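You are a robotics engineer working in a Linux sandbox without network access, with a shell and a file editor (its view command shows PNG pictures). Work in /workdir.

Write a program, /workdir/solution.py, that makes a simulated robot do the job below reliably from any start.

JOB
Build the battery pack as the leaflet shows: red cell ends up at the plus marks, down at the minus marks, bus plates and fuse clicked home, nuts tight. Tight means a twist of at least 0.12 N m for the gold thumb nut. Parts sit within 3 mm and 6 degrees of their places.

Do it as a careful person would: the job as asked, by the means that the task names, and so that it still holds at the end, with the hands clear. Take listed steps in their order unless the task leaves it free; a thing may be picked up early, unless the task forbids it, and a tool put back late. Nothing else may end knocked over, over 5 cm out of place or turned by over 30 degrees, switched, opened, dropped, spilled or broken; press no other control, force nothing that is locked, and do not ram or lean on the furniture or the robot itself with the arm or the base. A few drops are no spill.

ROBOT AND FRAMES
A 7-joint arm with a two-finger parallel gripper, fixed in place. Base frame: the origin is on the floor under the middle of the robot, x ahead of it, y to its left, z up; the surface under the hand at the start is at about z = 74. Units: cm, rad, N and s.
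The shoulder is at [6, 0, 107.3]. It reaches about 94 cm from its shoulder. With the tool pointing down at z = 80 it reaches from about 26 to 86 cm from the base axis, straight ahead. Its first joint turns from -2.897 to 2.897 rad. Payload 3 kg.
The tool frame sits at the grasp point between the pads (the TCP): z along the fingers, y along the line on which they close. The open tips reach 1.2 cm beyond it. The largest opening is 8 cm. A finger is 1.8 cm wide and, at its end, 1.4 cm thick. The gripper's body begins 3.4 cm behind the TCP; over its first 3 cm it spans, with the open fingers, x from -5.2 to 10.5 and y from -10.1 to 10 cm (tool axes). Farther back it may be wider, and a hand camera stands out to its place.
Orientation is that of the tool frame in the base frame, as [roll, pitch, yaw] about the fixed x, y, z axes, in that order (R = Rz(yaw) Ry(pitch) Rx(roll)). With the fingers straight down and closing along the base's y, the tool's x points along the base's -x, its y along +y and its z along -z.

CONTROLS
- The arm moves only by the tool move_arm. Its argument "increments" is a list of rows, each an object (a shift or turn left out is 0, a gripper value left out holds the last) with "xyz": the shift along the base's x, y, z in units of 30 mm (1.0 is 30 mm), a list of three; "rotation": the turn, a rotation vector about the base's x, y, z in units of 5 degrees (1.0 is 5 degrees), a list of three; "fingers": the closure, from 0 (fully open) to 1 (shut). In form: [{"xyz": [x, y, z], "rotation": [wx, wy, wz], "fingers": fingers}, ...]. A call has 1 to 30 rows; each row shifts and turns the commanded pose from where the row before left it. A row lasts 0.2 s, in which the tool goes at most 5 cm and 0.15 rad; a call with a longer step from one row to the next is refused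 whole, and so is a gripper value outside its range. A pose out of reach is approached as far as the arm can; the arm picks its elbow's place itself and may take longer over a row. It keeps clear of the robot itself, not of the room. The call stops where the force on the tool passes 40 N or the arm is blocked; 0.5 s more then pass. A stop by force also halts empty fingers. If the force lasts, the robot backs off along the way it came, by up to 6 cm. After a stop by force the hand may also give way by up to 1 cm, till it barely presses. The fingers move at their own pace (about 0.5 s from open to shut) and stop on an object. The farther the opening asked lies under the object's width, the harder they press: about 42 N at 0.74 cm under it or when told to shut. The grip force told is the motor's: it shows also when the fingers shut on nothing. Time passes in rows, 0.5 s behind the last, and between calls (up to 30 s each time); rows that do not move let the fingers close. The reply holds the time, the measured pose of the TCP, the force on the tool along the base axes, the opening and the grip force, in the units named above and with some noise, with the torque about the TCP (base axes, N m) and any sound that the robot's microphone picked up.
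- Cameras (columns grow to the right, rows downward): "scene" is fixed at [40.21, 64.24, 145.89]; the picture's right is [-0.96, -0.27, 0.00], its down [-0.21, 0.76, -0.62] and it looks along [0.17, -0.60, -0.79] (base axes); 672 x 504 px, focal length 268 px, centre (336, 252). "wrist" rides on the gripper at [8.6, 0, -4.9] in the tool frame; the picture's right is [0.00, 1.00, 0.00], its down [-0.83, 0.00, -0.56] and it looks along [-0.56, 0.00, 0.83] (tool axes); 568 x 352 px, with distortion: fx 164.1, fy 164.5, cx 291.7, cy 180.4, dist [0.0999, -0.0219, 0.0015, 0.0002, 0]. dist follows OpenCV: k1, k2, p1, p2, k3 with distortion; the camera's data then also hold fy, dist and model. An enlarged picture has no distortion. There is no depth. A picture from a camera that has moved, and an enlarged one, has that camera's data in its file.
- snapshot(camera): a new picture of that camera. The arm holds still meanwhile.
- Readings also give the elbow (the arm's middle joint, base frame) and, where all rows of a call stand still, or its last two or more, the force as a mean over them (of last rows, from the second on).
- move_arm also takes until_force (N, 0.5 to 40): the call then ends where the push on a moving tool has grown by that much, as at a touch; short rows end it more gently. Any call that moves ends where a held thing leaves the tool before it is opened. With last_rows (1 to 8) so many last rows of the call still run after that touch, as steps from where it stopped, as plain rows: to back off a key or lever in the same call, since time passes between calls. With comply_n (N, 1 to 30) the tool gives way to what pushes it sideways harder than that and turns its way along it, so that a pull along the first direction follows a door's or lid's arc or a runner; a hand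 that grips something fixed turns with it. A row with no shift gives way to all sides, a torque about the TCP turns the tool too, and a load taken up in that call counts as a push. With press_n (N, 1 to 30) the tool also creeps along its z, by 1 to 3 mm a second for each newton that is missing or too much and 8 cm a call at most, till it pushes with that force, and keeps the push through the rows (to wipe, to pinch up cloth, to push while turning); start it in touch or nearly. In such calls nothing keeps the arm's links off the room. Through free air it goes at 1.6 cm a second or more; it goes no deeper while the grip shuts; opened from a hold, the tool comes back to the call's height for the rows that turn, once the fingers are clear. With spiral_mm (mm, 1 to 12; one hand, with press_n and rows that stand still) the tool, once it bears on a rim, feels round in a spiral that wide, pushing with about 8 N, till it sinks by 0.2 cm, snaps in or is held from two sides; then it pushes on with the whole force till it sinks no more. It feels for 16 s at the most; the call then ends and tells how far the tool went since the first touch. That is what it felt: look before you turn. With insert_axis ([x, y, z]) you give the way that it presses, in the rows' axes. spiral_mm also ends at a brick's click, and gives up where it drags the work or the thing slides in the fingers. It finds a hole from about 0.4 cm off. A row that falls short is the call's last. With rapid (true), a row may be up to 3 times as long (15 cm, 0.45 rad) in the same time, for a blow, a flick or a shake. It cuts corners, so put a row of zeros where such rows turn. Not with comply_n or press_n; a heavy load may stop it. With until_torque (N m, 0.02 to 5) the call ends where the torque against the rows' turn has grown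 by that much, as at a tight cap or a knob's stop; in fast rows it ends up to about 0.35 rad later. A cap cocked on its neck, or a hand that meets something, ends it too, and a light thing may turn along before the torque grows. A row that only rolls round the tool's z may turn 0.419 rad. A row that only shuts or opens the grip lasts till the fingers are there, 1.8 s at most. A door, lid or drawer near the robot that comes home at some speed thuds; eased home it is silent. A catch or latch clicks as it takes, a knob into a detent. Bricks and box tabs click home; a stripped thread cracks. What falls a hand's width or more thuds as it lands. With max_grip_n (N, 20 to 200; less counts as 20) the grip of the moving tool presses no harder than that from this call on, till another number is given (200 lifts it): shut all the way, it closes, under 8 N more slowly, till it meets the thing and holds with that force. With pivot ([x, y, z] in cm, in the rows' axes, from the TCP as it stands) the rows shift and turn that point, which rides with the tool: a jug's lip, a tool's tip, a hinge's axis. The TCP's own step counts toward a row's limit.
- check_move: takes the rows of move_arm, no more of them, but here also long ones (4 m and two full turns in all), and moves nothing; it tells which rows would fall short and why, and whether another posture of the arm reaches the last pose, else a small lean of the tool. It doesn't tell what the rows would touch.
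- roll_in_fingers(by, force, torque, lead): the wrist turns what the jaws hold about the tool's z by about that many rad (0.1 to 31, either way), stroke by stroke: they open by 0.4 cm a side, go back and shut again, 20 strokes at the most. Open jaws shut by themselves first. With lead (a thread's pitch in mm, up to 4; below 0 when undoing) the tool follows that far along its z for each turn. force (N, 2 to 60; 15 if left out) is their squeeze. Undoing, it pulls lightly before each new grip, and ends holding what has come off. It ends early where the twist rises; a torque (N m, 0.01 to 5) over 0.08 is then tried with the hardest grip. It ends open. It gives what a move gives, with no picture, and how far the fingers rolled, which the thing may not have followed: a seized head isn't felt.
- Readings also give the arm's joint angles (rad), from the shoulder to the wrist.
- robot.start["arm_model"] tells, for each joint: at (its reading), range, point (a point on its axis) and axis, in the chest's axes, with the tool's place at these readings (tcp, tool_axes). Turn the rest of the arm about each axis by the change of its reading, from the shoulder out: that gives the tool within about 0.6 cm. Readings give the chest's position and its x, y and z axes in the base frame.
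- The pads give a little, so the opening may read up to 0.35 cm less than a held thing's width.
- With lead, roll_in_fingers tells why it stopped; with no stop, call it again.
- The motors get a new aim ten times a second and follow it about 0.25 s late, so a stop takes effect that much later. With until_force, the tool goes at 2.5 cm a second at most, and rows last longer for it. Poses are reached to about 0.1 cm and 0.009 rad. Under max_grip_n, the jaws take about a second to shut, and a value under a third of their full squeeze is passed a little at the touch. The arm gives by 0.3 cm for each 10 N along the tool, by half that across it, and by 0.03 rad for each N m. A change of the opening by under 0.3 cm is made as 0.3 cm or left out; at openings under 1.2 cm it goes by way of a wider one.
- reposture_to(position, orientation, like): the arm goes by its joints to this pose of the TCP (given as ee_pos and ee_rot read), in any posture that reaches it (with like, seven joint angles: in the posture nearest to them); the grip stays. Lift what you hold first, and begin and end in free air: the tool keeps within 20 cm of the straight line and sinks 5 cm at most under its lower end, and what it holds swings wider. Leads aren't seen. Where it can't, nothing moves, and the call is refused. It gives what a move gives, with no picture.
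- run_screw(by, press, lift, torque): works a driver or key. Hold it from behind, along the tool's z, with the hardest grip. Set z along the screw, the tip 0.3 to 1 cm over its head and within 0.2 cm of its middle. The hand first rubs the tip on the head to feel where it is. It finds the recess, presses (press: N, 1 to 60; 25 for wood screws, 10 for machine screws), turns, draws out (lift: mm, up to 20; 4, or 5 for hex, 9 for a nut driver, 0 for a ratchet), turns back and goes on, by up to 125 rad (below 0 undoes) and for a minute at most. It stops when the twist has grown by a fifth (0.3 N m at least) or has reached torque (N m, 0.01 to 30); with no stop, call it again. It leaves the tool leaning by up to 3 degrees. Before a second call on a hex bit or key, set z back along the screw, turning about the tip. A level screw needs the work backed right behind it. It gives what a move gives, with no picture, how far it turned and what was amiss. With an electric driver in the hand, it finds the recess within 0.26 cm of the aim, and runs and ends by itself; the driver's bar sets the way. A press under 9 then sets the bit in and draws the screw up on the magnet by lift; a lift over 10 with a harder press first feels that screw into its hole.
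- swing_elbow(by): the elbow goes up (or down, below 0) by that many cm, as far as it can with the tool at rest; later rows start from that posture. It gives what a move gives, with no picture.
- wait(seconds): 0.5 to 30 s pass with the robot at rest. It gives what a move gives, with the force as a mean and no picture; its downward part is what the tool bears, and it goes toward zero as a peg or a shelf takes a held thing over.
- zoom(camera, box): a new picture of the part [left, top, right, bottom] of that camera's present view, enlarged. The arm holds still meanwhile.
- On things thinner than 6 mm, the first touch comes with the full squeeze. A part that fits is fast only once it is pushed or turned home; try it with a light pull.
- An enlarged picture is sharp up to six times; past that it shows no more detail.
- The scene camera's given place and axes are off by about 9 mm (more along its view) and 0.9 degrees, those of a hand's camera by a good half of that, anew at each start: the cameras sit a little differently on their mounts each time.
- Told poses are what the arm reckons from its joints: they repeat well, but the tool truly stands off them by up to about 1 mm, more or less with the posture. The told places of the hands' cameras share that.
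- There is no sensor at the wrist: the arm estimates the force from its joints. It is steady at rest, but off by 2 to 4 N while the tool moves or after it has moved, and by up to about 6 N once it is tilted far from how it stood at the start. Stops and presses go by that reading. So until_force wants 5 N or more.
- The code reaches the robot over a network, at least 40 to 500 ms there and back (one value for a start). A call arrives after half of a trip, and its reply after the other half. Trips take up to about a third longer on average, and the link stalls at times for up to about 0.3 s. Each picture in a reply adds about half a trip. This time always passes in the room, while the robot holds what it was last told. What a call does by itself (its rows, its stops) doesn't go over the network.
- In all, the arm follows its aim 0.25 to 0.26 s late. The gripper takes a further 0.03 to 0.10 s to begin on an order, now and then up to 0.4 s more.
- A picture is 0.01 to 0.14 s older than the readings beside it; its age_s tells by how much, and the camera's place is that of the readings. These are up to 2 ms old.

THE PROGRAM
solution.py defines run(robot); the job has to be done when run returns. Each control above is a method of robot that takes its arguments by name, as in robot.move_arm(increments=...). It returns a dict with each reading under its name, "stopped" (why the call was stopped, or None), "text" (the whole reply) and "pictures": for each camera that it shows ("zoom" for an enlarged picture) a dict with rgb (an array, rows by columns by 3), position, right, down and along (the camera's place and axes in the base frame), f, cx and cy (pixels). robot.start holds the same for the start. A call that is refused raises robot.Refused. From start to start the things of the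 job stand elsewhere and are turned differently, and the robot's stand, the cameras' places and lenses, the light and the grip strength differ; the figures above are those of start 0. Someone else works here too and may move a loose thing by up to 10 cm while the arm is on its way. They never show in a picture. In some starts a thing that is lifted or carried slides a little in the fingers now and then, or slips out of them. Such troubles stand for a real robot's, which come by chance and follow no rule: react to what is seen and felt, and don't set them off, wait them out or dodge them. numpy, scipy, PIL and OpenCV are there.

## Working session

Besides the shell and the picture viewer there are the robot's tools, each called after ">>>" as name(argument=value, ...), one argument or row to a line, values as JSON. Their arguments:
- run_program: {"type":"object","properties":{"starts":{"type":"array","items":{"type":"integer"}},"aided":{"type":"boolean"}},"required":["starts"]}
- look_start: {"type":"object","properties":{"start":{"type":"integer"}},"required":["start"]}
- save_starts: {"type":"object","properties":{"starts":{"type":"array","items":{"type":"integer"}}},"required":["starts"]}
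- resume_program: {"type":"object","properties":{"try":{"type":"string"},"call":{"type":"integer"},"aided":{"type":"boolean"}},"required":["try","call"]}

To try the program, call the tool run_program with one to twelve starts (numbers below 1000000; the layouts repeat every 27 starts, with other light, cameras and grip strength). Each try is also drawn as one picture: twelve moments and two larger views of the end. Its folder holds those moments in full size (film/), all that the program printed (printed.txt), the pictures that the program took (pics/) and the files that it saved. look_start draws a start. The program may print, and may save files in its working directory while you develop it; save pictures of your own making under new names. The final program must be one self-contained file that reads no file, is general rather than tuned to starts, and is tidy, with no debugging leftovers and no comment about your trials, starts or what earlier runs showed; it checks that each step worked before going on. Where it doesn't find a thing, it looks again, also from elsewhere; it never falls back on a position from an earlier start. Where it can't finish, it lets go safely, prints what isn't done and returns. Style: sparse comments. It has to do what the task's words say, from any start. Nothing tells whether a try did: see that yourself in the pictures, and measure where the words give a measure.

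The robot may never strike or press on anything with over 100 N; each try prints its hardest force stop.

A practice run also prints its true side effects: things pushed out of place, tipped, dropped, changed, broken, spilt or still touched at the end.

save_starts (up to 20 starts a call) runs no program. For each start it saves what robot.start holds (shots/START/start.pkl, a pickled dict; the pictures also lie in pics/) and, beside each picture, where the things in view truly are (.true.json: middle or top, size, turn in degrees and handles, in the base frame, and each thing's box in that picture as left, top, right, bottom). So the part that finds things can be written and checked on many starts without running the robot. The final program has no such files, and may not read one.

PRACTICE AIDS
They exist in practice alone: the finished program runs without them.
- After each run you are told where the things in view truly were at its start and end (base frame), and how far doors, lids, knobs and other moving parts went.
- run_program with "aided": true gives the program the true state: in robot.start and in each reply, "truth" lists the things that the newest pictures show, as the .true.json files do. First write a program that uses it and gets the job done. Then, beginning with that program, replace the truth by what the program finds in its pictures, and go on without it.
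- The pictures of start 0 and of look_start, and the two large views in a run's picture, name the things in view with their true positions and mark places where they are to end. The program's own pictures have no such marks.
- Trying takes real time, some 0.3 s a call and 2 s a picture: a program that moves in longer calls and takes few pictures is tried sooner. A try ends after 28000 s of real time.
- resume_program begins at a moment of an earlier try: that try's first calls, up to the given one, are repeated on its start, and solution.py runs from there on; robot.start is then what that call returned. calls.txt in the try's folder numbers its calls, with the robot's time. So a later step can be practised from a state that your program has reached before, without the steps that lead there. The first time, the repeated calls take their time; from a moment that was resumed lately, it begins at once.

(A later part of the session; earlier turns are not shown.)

```bash
cd /workdir && ls && wc -l src/*.py && cat build.sh && cat src/a_geom.py src/b_parts.py
```

```text
base.py
build.sh
dev
mont.py
pics
runs
shots
solution.py
src
start0
summ.py
table.txt
  119 src/a_geom.py
  173 src/b_parts.py
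  402 src/c_vision.py
  234 src/d_plan.py
  126 src/e_arm.py
  661 src/f_job.py
 1715 total
#!/bin/sh
cd /workdir
if [ "$1" = final ]; then cat src/[a-z]_*.py | grep -v '^ *DEBUG(' > solution.py; else cat src/[a-z]_*.py dev/debug.py > solution.py; fi
python3 -c "import solution"
"""Builds the battery pack: cells, spacer, bus plates, lid, thumb nuts, fuse.

Lengths are in cm, angles in rad; poses are 4x4 matrices in the base frame.
"""
from dataclasses import dataclass, field
from itertools import product

import cv2
import numpy as np
from numpy.linalg import inv, norm
from scipy.optimize import least_squares
from scipy.spatial import ConvexHull
from scipy.spatial.transform import Rotation

PI = np.pi
UP = np.array([0.0, 0.0, 1.0])


# ---------------------------------------------------------------- geometry

def pose(xyz=(0, 0, 0), turn=(0, 0, 0)):
    T = np.eye(4)
    T[:3, :3] = Rotation.from_rotvec(turn).as_matrix()
    T[:3, 3] = xyz
    return T


def shift(x=0.0, y=0.0, z=0.0):
    return pose((x, y, z))


def spin(x=0.0, y=0.0, z=0.0):
    return pose(turn=(x, y, z))


def place(T, points):
    return np.asarray(points, float) @ T[:3, :3].T + T[:3, 3]


def rotvec(T):
    return Rotation.from_matrix(T[:3, :3]).as_rotvec()


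def heading(v):
    return np.arctan2(v[1], v[0])


def tilt(T):
    return np.arccos(np.clip(T[2, 2], -1, 1))


def apart(A, B):
    return norm(A[:2, 3] - B[:2, 3])


def ring(x, y, r, n=12):
    a = (np.arange(n) + 0.5) * 2 * PI / n
    return np.c_[x + r * np.cos(a), y + r * np.sin(a)]


def rect(x, y, hx, hy):
    return np.array([(x - hx, y - hy), (x + hx, y - hy), (x + hx, y + hy), (x - hx, y + hy)])


def level(xy, z):
    xy = np.asarray(xy, float)
    return np.c_[xy, np.full(len(xy), z)]


def lattice(hx, hy, nx, ny):
    return np.array(list(product(np.linspace(-hx, hx, nx), np.linspace(-hy, hy, ny))))


class Solid:
    """The convex hull of some corners."""

    def __init__(self, corners):
        self.corners = np.asarray(corners, float)
        self.planes = np.unique(ConvexHull(self.corners).equations.round(5), axis=0)

    def hides(self, points, eye, margin):
        start = points @ self.planes[:, :3].T + self.planes[:, 3] - margin
        rate = (eye - points) @ self.planes[:, :3].T
        t = -start / np.where(abs(rate) < 1e-9, 1e-9, rate)
        enter = np.where(rate <= -1e-9, t, 0).max(1)
        leave = np.where(rate > -1e-9, t, 1).min(1)
        return leave > enter


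def prism(outline, z0, z1):
    return Solid(np.vstack([level(outline, z0), level(outline, z1)]))


# An edge is an array of samples, each a point and a direction.

def line(a, b, n):
    a, b = np.array(a, float), np.array(b, float)
    t = (np.arange(n)[:, None] + 0.5) / n
    return np.c_[a + t * (b - a), np.tile((b - a) / norm(b - a), (n, 1))]


def loop(corners, step, trim=0.0):
    sides = []
    for a, b in zip(corners, np.roll(corners, -1, axis=0)):
        cut = (b - a) / norm(b - a) * trim
        sides.append(line(a + cut, b - cut, max(1, round(norm(b - a - 2 * cut) / step))))
    return np.vstack(sides)


def circle(x, y, z, r, n):
    d = ring(0, 0, 1, n)
    return np.c_[level(d * r + (x, y), z), -d[:, 1], d[:, 0], np.zeros(n)]


def flanks(x, y, r, z0, z1, n, eye):
    d = eye[:2] - (x, y)
    angles = heading(d) + np.array([-1, 1]) * np.arccos(min(r / max(norm(d), 1e-6), 1))
    feet = np.c_[x + r * np.cos(angles), y + r * np.sin(angles)]
    return np.vstack([line((*p, z0), (*p, z1), n) for p in feet])


# ---------------------------------------------------------------- the parts

WOOD, GREEN, RED, BLUE, ORANGE, GOLD, PALE, GREY, DIM, BLACK, KNOWN, AROUND = range(12)

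COLUMNS = (-3.75, -1.25, 1.25, 3.75)
POCKETS = list(product(COLUMNS, (-1.25, 1.25)))
PEGS = (-2.5, 2.5)
POSTS = (-6.2, 6.2)
SOCKET = -1.0

# Heights over the bench of the holder and of the parts' undersides in the pack.
RIM_Z, POST_Z = 3.96, 10.5
CELL_Z, SPACER_Z, PLATE_Z, LID_Z, NUT_Z, FUSE_Z = 0.9, 6.6, 7.9, 7.8, 9.55, 10.88


@dataclass(eq=False)
class Shape:
    name: str
    solids: list
    edges: list
    probes: list                                  # (colour, points), main colour first
    rods: list = field(default_factory=list)      # (x, y, r, z0, z1, samples)
    rests: list = field(default_factory=lambda: [np.eye(4)])
    fold: int = 1                                 # symmetry about z; 0 is round

    def __post_init__(self):
        self.corners = np.vstack([s.corners for s in self.solids])
        self.middle = (self.corners.min(0) + self.corners.max(0)) / 2
        self.radius = norm(self.corners - self.middle, axis=1).max()
        self.colours = [colour for colour, _ in self.probes]

    def outline(self, eye):
        return np.vstack(self.edges + [flanks(*rod, eye) for rod in self.rods])


@dataclass(eq=False)
class Thing:
    shape: Shape
    T: np.ndarray

    @property
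    def middle(self):
        return place(self.T, self.shape.middle)

    @property
    def corners(self):
        return place(self.T, self.shape.corners)


def jig_shape():
    solids = [prism(rect(0, 0, 9.0, 3.8), 0, 0.4)]
    solids += [prism(rect(0, s * 2.95, 4.2, 0.25), 0, 1.2) for s in (-1, 1)]
    solids += [prism(rect(s * 7.45, 0, 0.3, 1.0), 0, 1.2) for s in (-1, 1)]
    return Shape("jig", solids, [loop(level(rect(0, 0, 8.985, 3.786), 0.4), 0.9)],
                 [(GREY, level(loop(level(rect(0, 0, 8.5, 3.4), 0), 1.5)[:, :2], 0.4))], fold=2)


def holder_shape():
    solids = [prism(rect(0, 0, 5.15, 2.65), 0, RIM_Z), prism(rect(0, 0, 7.1, 1.2), 0, 1.8)]
    edges = [loop(level(rect(0, 0, 5.152, 2.651), RIM_Z), 0.65)]
    edges += [circle(x, y, RIM_Z, 1.215, 14) for x, y in POCKETS]
    for x, y in product(COLUMNS, (-2.688, 2.688)):
        edges.append(loop(np.insert(rect(x, 2.795, 0.912, 0.965), 1, y, axis=1), 0.6))
    rods = []
    for x in POSTS:
        solids += [prism(ring(x, 0, 0.47), 0, SPACER_Z), prism(ring(x, 0, 0.27), 0, POST_Z)]
        rods += [(x, 0, 0.45, 3.0, 6.3, 6), (x, 0, 0.24, 7.0, 10.1, 8)]
    probes = [(BLACK, level(lattice(4.9, 2.4, 9, 5), RIM_Z)), JIG.probes[0],
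              (WOOD, loop(level(rect(0, 0, 9.8, 4.6), 0), 3)[:, :3])]
    return Shape("holder", solids, edges, probes, rods, fold=2)


def tray_shape():
    rings = list(product((-7.2, -2.4, 2.4, 7.2), (-2.4, 2.4)))
    solids = [prism(rect(0, 0, 9.4, 4.6), 0, 0.4)] + [prism(ring(x, y, 1.45), 0, 1.8) for x, y in rings]
    return Shape("tray", solids, [loop(level(rect(0, 0, 9.39, 4.59), 0.4), 0.9)],
                 [(GREY, level(lattice(9.1, 4.3, 11, 7), 0.4))], fold=2)


def stand_shape():
    solids = [prism(rect(0, 0, 2.4, 1.2), 0, 0.2), prism(rect(0, 0, 1.8, 0.7), 0, 1.5)]
    edges = [loop(level(rect(0, 0, 2.39, 1.2), 0.2), 0.4), loop(level(rect(0, 0, 1.8, 0.7), 1.5), 0.4, 0.3)]
    points = np.vstack([level(lattice(2.2, 1.0, 7, 4), 0.2), level(lattice(1.5, 0.5, 5, 2), 1.5)])
    return Shape("fuse stand", solids, edges, [(GREY, points)], fold=2)


def cell_shape():
    edges = [circle(0, 0, 3.42, 1.04, 20), circle(0, 0, 3.5, 0.49, 10), circle(0, 0, 2.2, 1.05, 20),
             circle(0, 0, -3.48, 1.0, 20), circle(0, 0, -3.5, 0.85, 14)]
    probes = [(GREEN, np.vstack([level(ring(0, 0, 0.8, 6), z) for z in np.linspace(-2.9, 1.1, 7)])),
              (RED, np.vstack([level(ring(0, 0, 0.85, 10), z) for z in (3.0, 3.4)])),
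              (GREY, level(ring(0, 0, 0.45, 10), -3.5))]
    rests = [shift(z=3.5), shift(z=3.5) @ spin(x=PI), shift(z=1.04) @ spin(y=PI / 2)]
    return Shape("cell", [prism(ring(0, 0, 1.06, 16), -3.5, 3.5)], edges, probes,
                 [(0, 0, 1.04, -3.3, 2.1, 16), (0, 0, 1.05, 2.3, 3.3, 3)], rests, 0)


def eared_slab(hx, hy, top):
    """The solids and edges that spacer and lid have in common."""
    ear = np.array([(5.3, 1.3), (5.6, 1.3), (6.85, 0.87), (7.1, 0.3)])
    ears = np.vstack([ear * s for s in product((-1, 1), repeat=2)])
    edges = [circle(x, 0, top, 0.293, 10) for x in POSTS]
    for s, z in product((-1, 1), (0, top)):
        edges.append(line((-hx, s * hy, z), (hx, s * hy, z), 14))
        edges += [line((t * hx, s * 1.4, z), (t * hx, s * hy, z), 4) for t in (-1, 1)]
    for s, t in product((-1, 1), repeat=2):
        edges.append(line((t * 5.6, s * 1.3, top), (t * 6.85, s * 0.87, top), 3))
    return [prism(rect(0, 0, hx, hy), 0, top), prism(ears, 0, top)], edges


def spacer_shape():
    solids, edges = eared_slab(5.15, 2.645, 1.2)
    solids += [prism(rect(x, 0, 0.28, 0.28), 1.2, 1.85) for x in PEGS]
    edges += [circle(x, y, 1.2, 1.1, 12) for x, y in POCKETS]
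    webs = np.vstack([lattice(4.95, 2.4, 5, 3), lattice(5.6, 0.9, 2, 2), lattice(6.7, 0.45, 2, 2)])
    return Shape("spacer", solids, edges,
                 [(GREY, np.vstack([level(webs, 1.2)] * 2 + [level(lattice(4.95, 2.45, 5, 2), 0.2)]))], fold=2)


def lid_shape():
    solids, edges = eared_slab(5.2, 2.62, 1.78)
    solids += [prism(rect(SOCKET, 0, 1.8, 0.69), 1.78, 3.08), prism(rect(2.6, 0, 0.4, 0.78), 1.78, 3.35)]
    edges += [loop(level(rect(SOCKET, 0, 1.8, 0.69), z), 0.35, 0.3) for z in (1.78, 3.08)]
    edges += [loop(level(rect(SOCKET + x, 0, 0.475, 0.125), 3.08), 0.2, 0.05) for x in (-0.83, 0.83)]
    edges += [loop(level(rect(2.6, 0, 0.4, 0.78), z), 0.35, 0.2) for z in (1.78, 3.35)]
    top = np.vstack([lattice(4.9, 2.35, 9, 2), lattice(6.7, 0.45, 2, 2), lattice(4.6, 0.8, 2, 2)])
    probes = [(BLUE, np.vstack([level(top, 1.78), level(lattice(4.9, 2.35, 5, 2), 0.2)])),
              (BLACK, level(lattice(1.4, 0.3, 5, 2) + (SOCKET, 0), 2.7)),
              (GOLD, level(lattice(0.15, 0.4, 2, 3) + (2.6, 0), 2.5))]
    return Shape("lid", solids, edges, probes)


def plate_shape():
    rounded = np.vstack([rect(0, 0, 2.1, 1.7), rect(0, 0, 1.7, 2.1)])
    edges = [loop(level(rect(0, 0, 2.09, 2.09), z), 0.3, 0.6) for z in (0.03, 0.2)]
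    edges += [circle(x, y, 0.2, 0.395, 10) for x, y in rect(0, 0, 1.25, 1.25)]
    edges += [loop(level(rect(0, 0, 0.735, 0.735), z), 0.3, 0.1) for z in (0.2, 1.16)]
    probes = [(ORANGE, loop(level(rect(0, 0, 1.88, 1.88), 0.2), 0.45, 0.3)[:, :3]),
              (BLACK, level(lattice(0.5, 0.5, 4, 4), 0.9)),
              (GREY, level(rect(0, 0, 1.25, 1.25), 0.2))]
    return Shape("bus plate", [prism(rounded, 0, 0.2), prism(rect(0, 0, 0.74, 0.74), 0.2, 1.17)],
                 edges, probes, fold=4)


def nut_shape():
    edges = [circle(0, 0, z, r, n) for z, r, n in
             ((1.2, 0.85, 24), (1.2, 0.285, 14), (0.19, 0.85, 24), (0, 0.6, 18), (0, 0.285, 14))]
    points = np.vstack([level(ring(0, 0, 0.62, 8), z) for z in (0.3, 1.1)])
    solids = [prism(ring(0, 0, 0.87, 16), 0.19, 1.2), prism(ring(0, 0, 0.61, 16), 0, 0.19)]
    rests = [np.eye(4), shift(z=1.2) @ spin(x=PI), shift(-0.6, 0, 0.85) @ spin(y=PI / 2)]
    return Shape("nut", solids, edges, [(GOLD, points)], [(0, 0, 0.87, 0.3, 1.1, 5), (0, 0, 0.6, 0, 0.15, 2)], rests, 0)


def fuse_shape():
    solids = [prism(rect(0, 0, 1.44, 0.44), 0, 2.05)]
    edges = [loop(level(rect(0, 0, 1.425, 0.42), z), 0.25, 0.1) for z in (0, 2.05)]
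    edges += [line((x, y, 0.1), (x, y, 1.95), 7) for x, y in rect(0, 0, 1.425, 0.42)]
    for x in (-0.83, 0.83):
        solids.append(prism(rect(x, 0, 0.4, 0.02), -1.25, 0))
        edges += [line((x + s, 0, -0.1), (x + s, 0, -0.9), 5) for s in (-0.42, 0.42)]
        edges.append(line((x - 0.22, 0, -1.25), (x + 0.22, 0, -1.25), 4))
    body = np.array(list(product(np.linspace(-1.25, 1.25, 4), (-0.3, 0.3), (0.2, 1.0, 1.85))))
    blades = np.array(list(product((-0.95, -0.7, 0.7, 0.95), (0,), (-0.6, -1.0))))
    return Shape("fuse", solids, edges, [(ORANGE, body), (GREY, blades)],
                 rests=[shift(0, 0.4, 0.44) @ spin(x=PI / 2)], fold=2)


JIG = jig_shape()
HOLDER, TRAY, STAND = holder_shape(), tray_shape(), stand_shape()
CELL, SPACER, PLATE = cell_shape(), spacer_shape(), plate_shape()
LID, NUT, FUSE = lid_shape(), nut_shape(), fuse_shape()
```

```bash
cd /workdir && cat src/c_vision.py
```

```text
# ---------------------------------------------------------------- vision

# What the colour of a pixel (column) says for a probe of a model (row).
EVIDENCE = np.full((AROUND + 1, KNOWN + 1), -0.5)
EVIDENCE[:, WOOD] = -1.5
np.fill_diagonal(EVIDENCE, 1.0)
EVIDENCE[[GREY, BLACK], DIM] = EVIDENCE[[ORANGE, GOLD], PALE] = 0.8
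EVIDENCE[GREY, [GREEN, RED]] = 0.0
EVIDENCE[AROUND] = -0.2
EVIDENCE[AROUND, WOOD] = 0.4
EVIDENCE[:, KNOWN] = 0.0

RANDOM = np.random.default_rng(0)


def chroma(rgb):
    log = np.log(cv2.GaussianBlur(rgb.astype(np.float32), (0, 0), 0.8) + 8)
    return np.dstack([log[..., 0] - log[..., 1], log[..., 1] - log[..., 2], log.max(2)])


def wood_colour(rgb):
    c = chroma(rgb).reshape(-1, 3)
    warm = (c[:, 0] > 0.03) & (c[:, 0] < 0.35) & (c[:, 1] > 0.17) & (c[:, 1] < 0.65) & (c[:, 2] > 4.6)
    return np.median(c[warm], axis=0) if warm.mean() > 0.1 else None


def classify(rgb, wood):
    a, b, light = np.moveaxis(chroma(rgb) - wood, 2, 0)
    woody = (abs(a) < 0.1) & (abs(b) < 0.12)
    if woody.mean() > 0.1:
        light = light - np.median(light[woody])
    rules = [(b < -0.55, BLUE), ((a < -0.33) & (b > -0.3), GREEN), ((a > 0.25) & (b < 0.1), RED),
             (light < -1.05, BLACK), ((a > 0.14 + 0.13 * b) & (b >= 0.1), ORANGE),
             (b > 0.52, GOLD), ((b > 0.14) | (a > 0.13) & (b > 0), PALE),
             ((b < -0.13) & (light < -0.6), DIM), (rgb[..., 1] > 246, KNOWN), (b < -0.13, GREY)]
    return np.select(*zip(*rules), WOOD).astype(np.uint8)


class View:
    """An undistorted picture; mount is the camera's true pose in its told one."""

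    def __init__(self, picture, wood, mount):
        rgb = picture["rgb"]
        axes = np.array([picture[k] for k in ("right", "down", "along")], float).T
        self.told = pose(picture["position"], Rotation.from_matrix(axes).as_rotvec())
        self.f, self.centre = picture["f"], np.array([picture["cx"], picture["cy"]])
        self.size = np.array(rgb.shape[1::-1])
        self.image = cv2.GaussianBlur(np.sqrt(rgb.astype(np.float32) + 4) * 16, (0, 0), 0.8)
        self.remount(mount)
        self.wood = wood_colour(rgb)
        self.label = classify(rgb, wood)
        # Seen from straight above, level faces glare and lose their colour.
        u, v = np.meshgrid(*((np.arange(n) - c) / self.f for n, c in zip(self.size, self.centre)))
        rays = np.dstack([u, v, np.ones_like(u)])
        glare = rays @ -self.T[2, :3] > np.cos(0.2) * norm(rays, axis=2)
        self.label[glare & np.isin(self.label, (WOOD, GREY, DIM))] = KNOWN

    def remount(self, mount):
        self.T = self.told @ mount
        self.eye = self.T[:3, 3]

    def project(self, points):
        q = (points - self.eye) @ self.T[:3, :3]
        return q[..., :2] / np.maximum(q[..., 2:], 0.1) * self.f + self.centre

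    def within(self, uv, border=0):
        return ((uv >= border) & (uv < self.size - 1 - border)).all(-1)

    def colours(self, points):
        uv = self.project(points)
        inside = self.within(uv)
        u, v = np.moveaxis(np.where(inside[..., None], uv + 0.5, 0).astype(int), -1, 0)
        return np.where(inside, self.label[v, u], KNOWN)

    def scale(self, point):
        return self.f / max((point - self.eye) @ self.T[:3, 2], 1.0)

    def explain(self, thing, colours=None, margin=0.15):
        """Takes a thing's pixels (of the given colours, else all) out of further searches."""
        mask = np.zeros_like(self.label)
        for solid in thing.shape.solids:
            corners = place(thing.T, solid.corners)
            if ((corners - self.eye) @ self.T[:3, 2]).min() > 1:
                cv2.fillConvexPoly(mask, cv2.convexHull(self.project(corners).astype(np.int32)), 1)
        size = 2 * int(min(margin * self.scale(thing.middle), 8) + 1) + 1
        mask = cv2.dilate(mask, np.ones((size, size), np.uint8)) > 0
        self.label[mask if colours is None else mask & np.isin(self.label, [PALE, GREY, DIM, BLACK, *colours])] = KNOWN

    def edge_samples(self, thing, others):
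        """The thing's edge samples that this view can see, in the thing's frame."""
        E = thing.shape.outline(place(inv(thing.T), self.eye))
        E = E[self.within(self.project(place(thing.T, E[:, :3])), 4)]
        points = place(thing.T, E[:, :3])
        return E[~hidden(points, self.eye, [thing], -0.045) & ~hidden(points, self.eye, others, 0.03)]

    def normals(self, T, E):
        uv = self.project(place(T, E[:, :3]))
        along = self.project(place(T, E[:, :3] + 0.01 * E[:, 3:])) - uv
        along /= norm(along, axis=1, keepdims=True) + 1e-12
        return uv, along, np.c_[along[:, 1], -along[:, 0]]

    def match(self, T, E, reach):
        """The picture's edge next to each sample: place, normal, offset, and whether found."""
        uv, along, normal = self.normals(T, E)
        if not len(E):
            return uv, normal, np.zeros(0), np.zeros(0, bool)
        k = np.arange(-reach - 1, reach + 1.01, 0.5)
        profile = 0
        for side in (-1.5, 0, 1.5):
            at = (uv[:, None] + k[:, None] * normal[:, None] + side * along[:, None]).astype(np.float32)
            profile = profile + cv2.remap(self.image, at[..., 0], at[..., 1], cv2.INTER_LINEAR,
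                                          borderMode=cv2.BORDER_REPLICATE) / 3
        slope = norm(profile[:, 2:] - profile[:, :-2], axis=2)
        before, here, after, k = slope[:, :-2], slope[:, 1:-1], slope[:, 2:], k[2:-2]
        merit = np.minimum(here, 25) * (here >= after) * (here > before) * np.exp(-(k / reach) ** 2)
        i = np.arange(len(E)), merit.argmax(1)
        offset = k[i[1]] + 0.25 * (before[i] - after[i]) / np.minimum(before[i] - 2 * here[i] + after[i], -1e-6)
        found = (merit[i] > 0) & (here[i] > 3.5)
        return uv + offset[:, None] * normal, normal, offset, found


def joined(things, T):
    """One shape, in the frame T, for upright things that move together."""
    solids, edges, rods = [], [], []
    for thing in things:
        local = inv(T) @ thing.T
        solids += [Solid(place(local, s.corners)) for s in thing.shape.solids]
        edges += [np.c_[place(local, E[:, :3]), E[:, 3:] @ local[:3, :3].T] for E in thing.shape.edges]
        for x, y, r, z0, z1, n in thing.shape.rods:
            a, b = place(local, [(x, y, z0), (x, y, z1)])
            rods.append((a[0], a[1], r, a[2], b[2], n))
    return Shape("pack", solids, edges, [], rods)


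def moved(T, frame, step):
    return frame @ pose(step[:3], step[3:]) @ inv(frame) @ T


def hunt(score, points, frame, spread, rounds=7, count=150):
    """The step, within the spread about the frame's axes, that gives the points their best score."""
    local = place(inv(frame), points)
    best, span = np.zeros((1, 6)), np.array(spread, float)
    for k in range(rounds):
        steps = best[RANDOM.integers(len(best), size=count)] + RANDOM.uniform(-1, 1, (count, 6)) * span * 0.55 ** k
        steps = np.vstack([best, np.clip(steps, -1.3 * span, 1.3 * span)])
        turns = Rotation.from_rotvec(steps[:, 3:]).as_matrix()
        values = score(place(frame, local @ turns.transpose(0, 2, 1) + steps[:, None, :3]), steps)
        best = steps[np.argsort(-values)[:6]]
    return best[0]


def probes_of(thing):
    """Points of a thing with their colours, and a ring of bench around it."""
    points = np.vstack([place(thing.T, p) for _, p in thing.shape.probes])
    colours = np.concatenate([np.full(len(p), colour) for colour, p in thing.shape.probes])
    corners = thing.corners
    foot = corners[:, 2].min()
    if thing.shape is CELL:
        shown = points[:, 2] > foot + 1.7 if standing(thing) else colours != GREY
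        points, colours = points[shown], colours[shown]
    padded = (corners[:, None, :2] + ring(0, 0, 0.4, 8)).reshape(-1, 2)
    rim = level(padded[ConvexHull(padded).vertices], foot)
    rim = np.vstack([rim, rim[:1]])
    run = np.r_[0, np.cumsum(norm(np.diff(rim, axis=0), axis=1))]
    at = np.linspace(0, run[-1], 0 if thing.shape is HOLDER else 24, endpoint=False)
    rim = np.column_stack([np.interp(at, run, c) for c in rim.T])
    return np.vstack([points, rim]), np.r_[colours, np.full(len(at), AROUND)]


def colour_search(thing, views, spread):
    points, colours = probes_of(thing)
    frame = pose(thing.middle)
    step = hunt(lambda P, _: sum(EVIDENCE[colours, v.colours(P)].sum(1) for v in views), points, frame, spread)
    return Thing(thing.shape, moved(thing.T, frame, step))


def colour_merit(thing, views):
    """The evidence for a thing at its pose; 0 where the colours speak against it."""
    points, colours = probes_of(thing)
    says = np.array([EVIDENCE[colours, v.colours(points)] for v in views])
    body = says[:, colours != AROUND]
    hits, fresh = (body > 0).sum(), (body != 0).sum()
    if hits < 0.4 * body.shape[1] or hits < 0.5 * fresh or (body < -1).sum() > 0.25 * fresh:
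        return 0.0
    for colour in {RED, ORANGE, BLACK} & set(colours):
        part = says[:, colours == colour]
        if (part > 0).sum() < 0.25 * (part != 0).sum():
            return 0.0
    rim = says[:, colours == AROUND]
    if thing.shape is not CELL and (rim < 0).sum() > 3 * (rim > 0).sum() + 0.3 * rim.size:
        return 0.0
    return max(says.sum() / np.sqrt(fresh * body.shape[1]), 0.0)


def hidden(points, eye, things, margin):
    result = np.zeros(len(points), bool)
    for thing in things:
        back = inv(thing.T)
        local, local_eye = place(back, points), place(back, eye)
        for solid in thing.shape.solids:
            result |= solid.hides(local, local_eye, margin)
    return result


def colours_agree(thing, view, others):
    """Whether each of a thing's colours shows wherever the other things leave it in view."""
    for colour, points in thing.shape.probes:
        points = place(thing.T, points)
        says = EVIDENCE[colour, view.colours(points[~hidden(points, view.eye, others, 0.05)])]
        if (says != 0).sum() > 2 and (says > 0).sum() < 0.35 * (says != 0).sum():
            return False
    return True


def refine(thing, views, spread, others=(), frame=None, reaches=(6, 4, 3, 2)):
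    """Fits a thing's edges to the views. Returns it and the share of its edges that agree."""
    frame = pose(thing.middle) if frame is None else frame
    spread = np.array(spread, float)
    free = spread > 0
    step = np.zeros(6)
    samples = [v.edge_samples(thing, others) for v in views]
    count = sum(map(len, samples))
    if count < 15:
        return thing, 0.0

    def misfit(x):
        step[free] = x
        T = moved(thing.T, frame, step)
        rows = [((v.project(place(T, E[:, :3])) - uv) * normal).sum(1)[found]
                for v, E, (uv, normal, _, found) in zip(views, samples, matches)]
        return np.concatenate(rows + [0.3 * x / spread[free]] * max(1, count // 40))

    for reach in reaches:
        T = moved(thing.T, frame, step)
        matches = [v.match(T, E, reach) for v, E in zip(views, samples)]
        step[free] = least_squares(misfit, step[free], loss="cauchy", f_scale=0.25 * reach, max_nfev=12).x
    T = moved(thing.T, frame, step)
    matches = [v.match(T, E, 3) for v, E in zip(views, samples)]
    if thing.shape.fold == 0:
        T = T @ spin(z=-rotvec(inv(thing.T) @ T)[2])
    return Thing(thing.shape, T), sum((found & (abs(offset) < 1.6)).sum() for _, _, offset, found in matches) / count


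def floor_under(spot, things):
    """How much the base plate of the tray or the jig raises the bench at a spot."""
    for thing in things:
        if thing.shape in (TRAY, JIG) and (abs(place(inv(thing.T), spot))[:2] < thing.shape.corners.max(0)[:2]).all():
            return 0.4
    return 0.0


def candidates(shape, views, grid, most, known=(), shut=None):
    """Poses on the bench that the colours suggest for a shape, each with the views that show it."""
    spacing = norm(grid[0, 1] - grid[0, 0])
    found = []
    for rest in shape.rests:
        points, colours = probes_of(Thing(shape, rest))
        points = points[colours == shape.colours[0]]
        upright = shape.fold == 0 and abs(rest[2, 2]) > 0.5
        votes = 0
        for z in np.percentile(points[:, 2], (15, 50, 85)):
            seen = np.array([v.colours(grid + z * UP) for v in views])
            hits = (EVIDENCE[shape.colours[0], seen] > 0).sum(0) - upright * (seen == WOOD).sum(0)
            votes = votes + np.maximum(hits, 0) / np.maximum((seen != KNOWN).sum(0), 1) / 3
        if shut is not None:
            votes[shut] = 0
        widths = 0.35 * np.ptp(points[:, :2], axis=0).min(), 1.5 * shape.radius
        votes = np.subtract(*(cv2.GaussianBlur(votes, (0, 0), w / spacing) for w in widths))
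        for _ in range(most):
            peak = np.unravel_index(votes.argmax(), votes.shape)
            if votes[peak] < 0.1:
                break
            spot = grid[peak]
            votes[norm(grid - spot, axis=2) < (1.6 if upright else 0.8 * shape.radius + 0.4)] = 0
            near = [v for v in views if v.within(v.project(spot + 2 * UP), -0.5 * shape.radius * v.scale(spot))]
            turns = 1 if upright else 4 // (shape.fold if shape.fold and rest[2, 2] > 0.5 else 1)
            slack = 0.8 if upright else 0.4 + 0.35 * shape.radius
            for k in range(turns if near else 0):
                start = Thing(shape, pose(spot + floor_under(spot, known) * UP, (0, 0, k * PI / 2)) @ rest)
                found.append((colour_search(start, near, (slack, slack, 0, 0, 0, 0 if upright else PI / 4)), near))
    return found


def detect(counts, views, grid, known, shut=None):
    """Up to the given number of each shape, best first; their pixels are then explained."""
    pool = []
    for shape, count in counts.items():
        for thing, near in candidates(shape, views, grid, 2 * count + 3, known, shut):
            if colour_merit(thing, near) > 0:
                thing, support = refine(thing, near, resting_spread(thing, len(near) > 1), known)
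                pool.append((thing, near, support))
    things = []
    while True:
        pool = [(thing, near, support) for thing, near, support in pool if support > 0.4
                and sum(t.shape is thing.shape for t in things) < counts[thing.shape]
                and all(norm(t.middle - thing.middle) > 1.5 for t in things)]
        merits = [colour_merit(thing, near) * support ** 2 for thing, near, support in pool]
        if max(merits, default=0) < 0.04:
            return things
        thing, near, _ = pool.pop(int(np.argmax(merits)))
        things.append(thing)
        for v in near:
            v.explain(thing, thing.shape.colours)


def backdrop(views, grid, ahead):
    """Where on the grid something large (the leaflet) stands behind the work."""
    spacing = norm(grid[0, 1] - grid[0, 0])
    seen = np.array([v.colours(grid) for v in views])
    unseen = (seen == KNOWN).all(0)
    covered = ~unseen & ~(seen == WOOD).any(0)
    disc = cv2.getStructuringElement(cv2.MORPH_ELLIPSE, (2 * int(1.7 / spacing) + 1,) * 2)
    count, blobs = cv2.connectedComponents(cv2.morphologyEx(covered.astype(np.uint8), cv2.MORPH_OPEN, disc))
    depth = grid @ ahead
    beyond = cv2.dilate((unseen | (depth > depth.max() - 1)).astype(np.uint8), disc) > 0
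    result = []
    for k in range(1, count):
        blob = blobs == k
        pale = (seen[:, blob] == GREY).any(0).sum() * spacing ** 2
        if pale > 25 and (blob & beyond).any() and depth[blob].min() > np.median(depth):
            result.append(blob)
    return result


def standing(thing):
    return abs(thing.T[2, 2]) > 0.8


def resting_spread(thing, stereo):
    """How far a thing on the bench may be off its assumed pose."""
    round_ = thing.shape.fold == 0 and standing(thing)
    propped = stereo and thing.shape in (CELL, FUSE) and not round_
    return 1, 1, 0.15 * propped, 0.05 * propped, 0.05 * propped, 0 if round_ else 0.3


def bench_grid(frame, xs, ys, spacing):
    x, y = np.meshgrid(np.arange(*xs, spacing), np.arange(*ys, spacing))
    return place(frame, np.dstack([x, y, 0 * x]))


def find_holder(view, bench):
    grid = bench_grid(shift(*view.eye[:2], bench), (-60, 60), (-60, 60), 0.5)
    rough = [thing for thing, _ in candidates(HOLDER, [view], grid, 6) if colour_merit(thing, [view]) > 0]
    fits = [refine(thing, [view], (1, 1, 1, 0, 0, 0.3)) for thing in rough]
    holder, support = max(fits, key=lambda fit: fit[1], default=(None, 0))
    if support < 0.7:
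        return None
    holder.T[2, 3] = bench
    return holder


def plus_columns(holder, views):
    """For each column of the holder, the share of its marks that shows red."""
    shares = []
    for x in COLUMNS:
        seen = []
        for v, y in product(views, (-2.69, 2.69)):
            if place(inv(holder.T), v.eye)[1] / y > 2:
                seen.append(v.colours(place(holder.T, np.insert(lattice(0.7, 0.7, 7, 7) + (x, 2.8), 1, y, axis=1))))
        shares.append(np.mean(np.array(seen) == RED) if seen else 0.0)
    return np.array(shares)


def calibrate(holder, views):
    """The camera's mount and the poses of holder and jig, from views all round them."""
    matched = []
    for v in views:
        rough = colour_search(holder, [v], (2, 2, 1, 0, 0, 0.15))
        fitted, support = refine(rough, [v], (1, 1, 1, 0.01, 0.01, 0.1), reaches=(9, 7, 5, 4, 3, 2))
        if support > 0.45:
            E = v.edge_samples(fitted, [])
            matched.append((v, 0, E, v.match(fitted.T, E, 2)))
    views = [m[0] for m in matched]
    if len(views) < 3:
        return None

    def unpack(x):
        mount = pose(x[:3], x[3:6])
        for v in views:
            v.remount(mount)
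        return [Thing(shape, holder.T @ pose((*p[:2], 0), (0, 0, p[2])))
                for shape, p in ((HOLDER, x[6:9]), (JIG, x[6:9] + x[9:]))], mount

    def misfit(x):
        things, _ = unpack(x)
        rows = [((v.project(place(things[k].T, E[:, :3])) - uv) * normal).sum(1)[found]
                for v, k, E, (uv, normal, _, found) in matched]
        return np.concatenate(rows + [x[9:], 50 * x[3:6]])

    x = np.zeros(12)
    for scale, reach in ((10, 4), (1, 4), (0.6, 3), (0.4, 2), (0.4, 2)):
        x = least_squares(misfit, x, loss="cauchy", f_scale=scale, x_scale="jac", max_nfev=25).x
        things, mount = unpack(x)
        matched = []
        for v, k in product(views, (0, 1)):
            E = v.edge_samples(things[k], things[:k])
            matched.append((v, k, E, v.match(things[k].T, E, reach)))
    if np.median(abs(misfit(x))) > 0.6:
        return None
    return mount, *things
```

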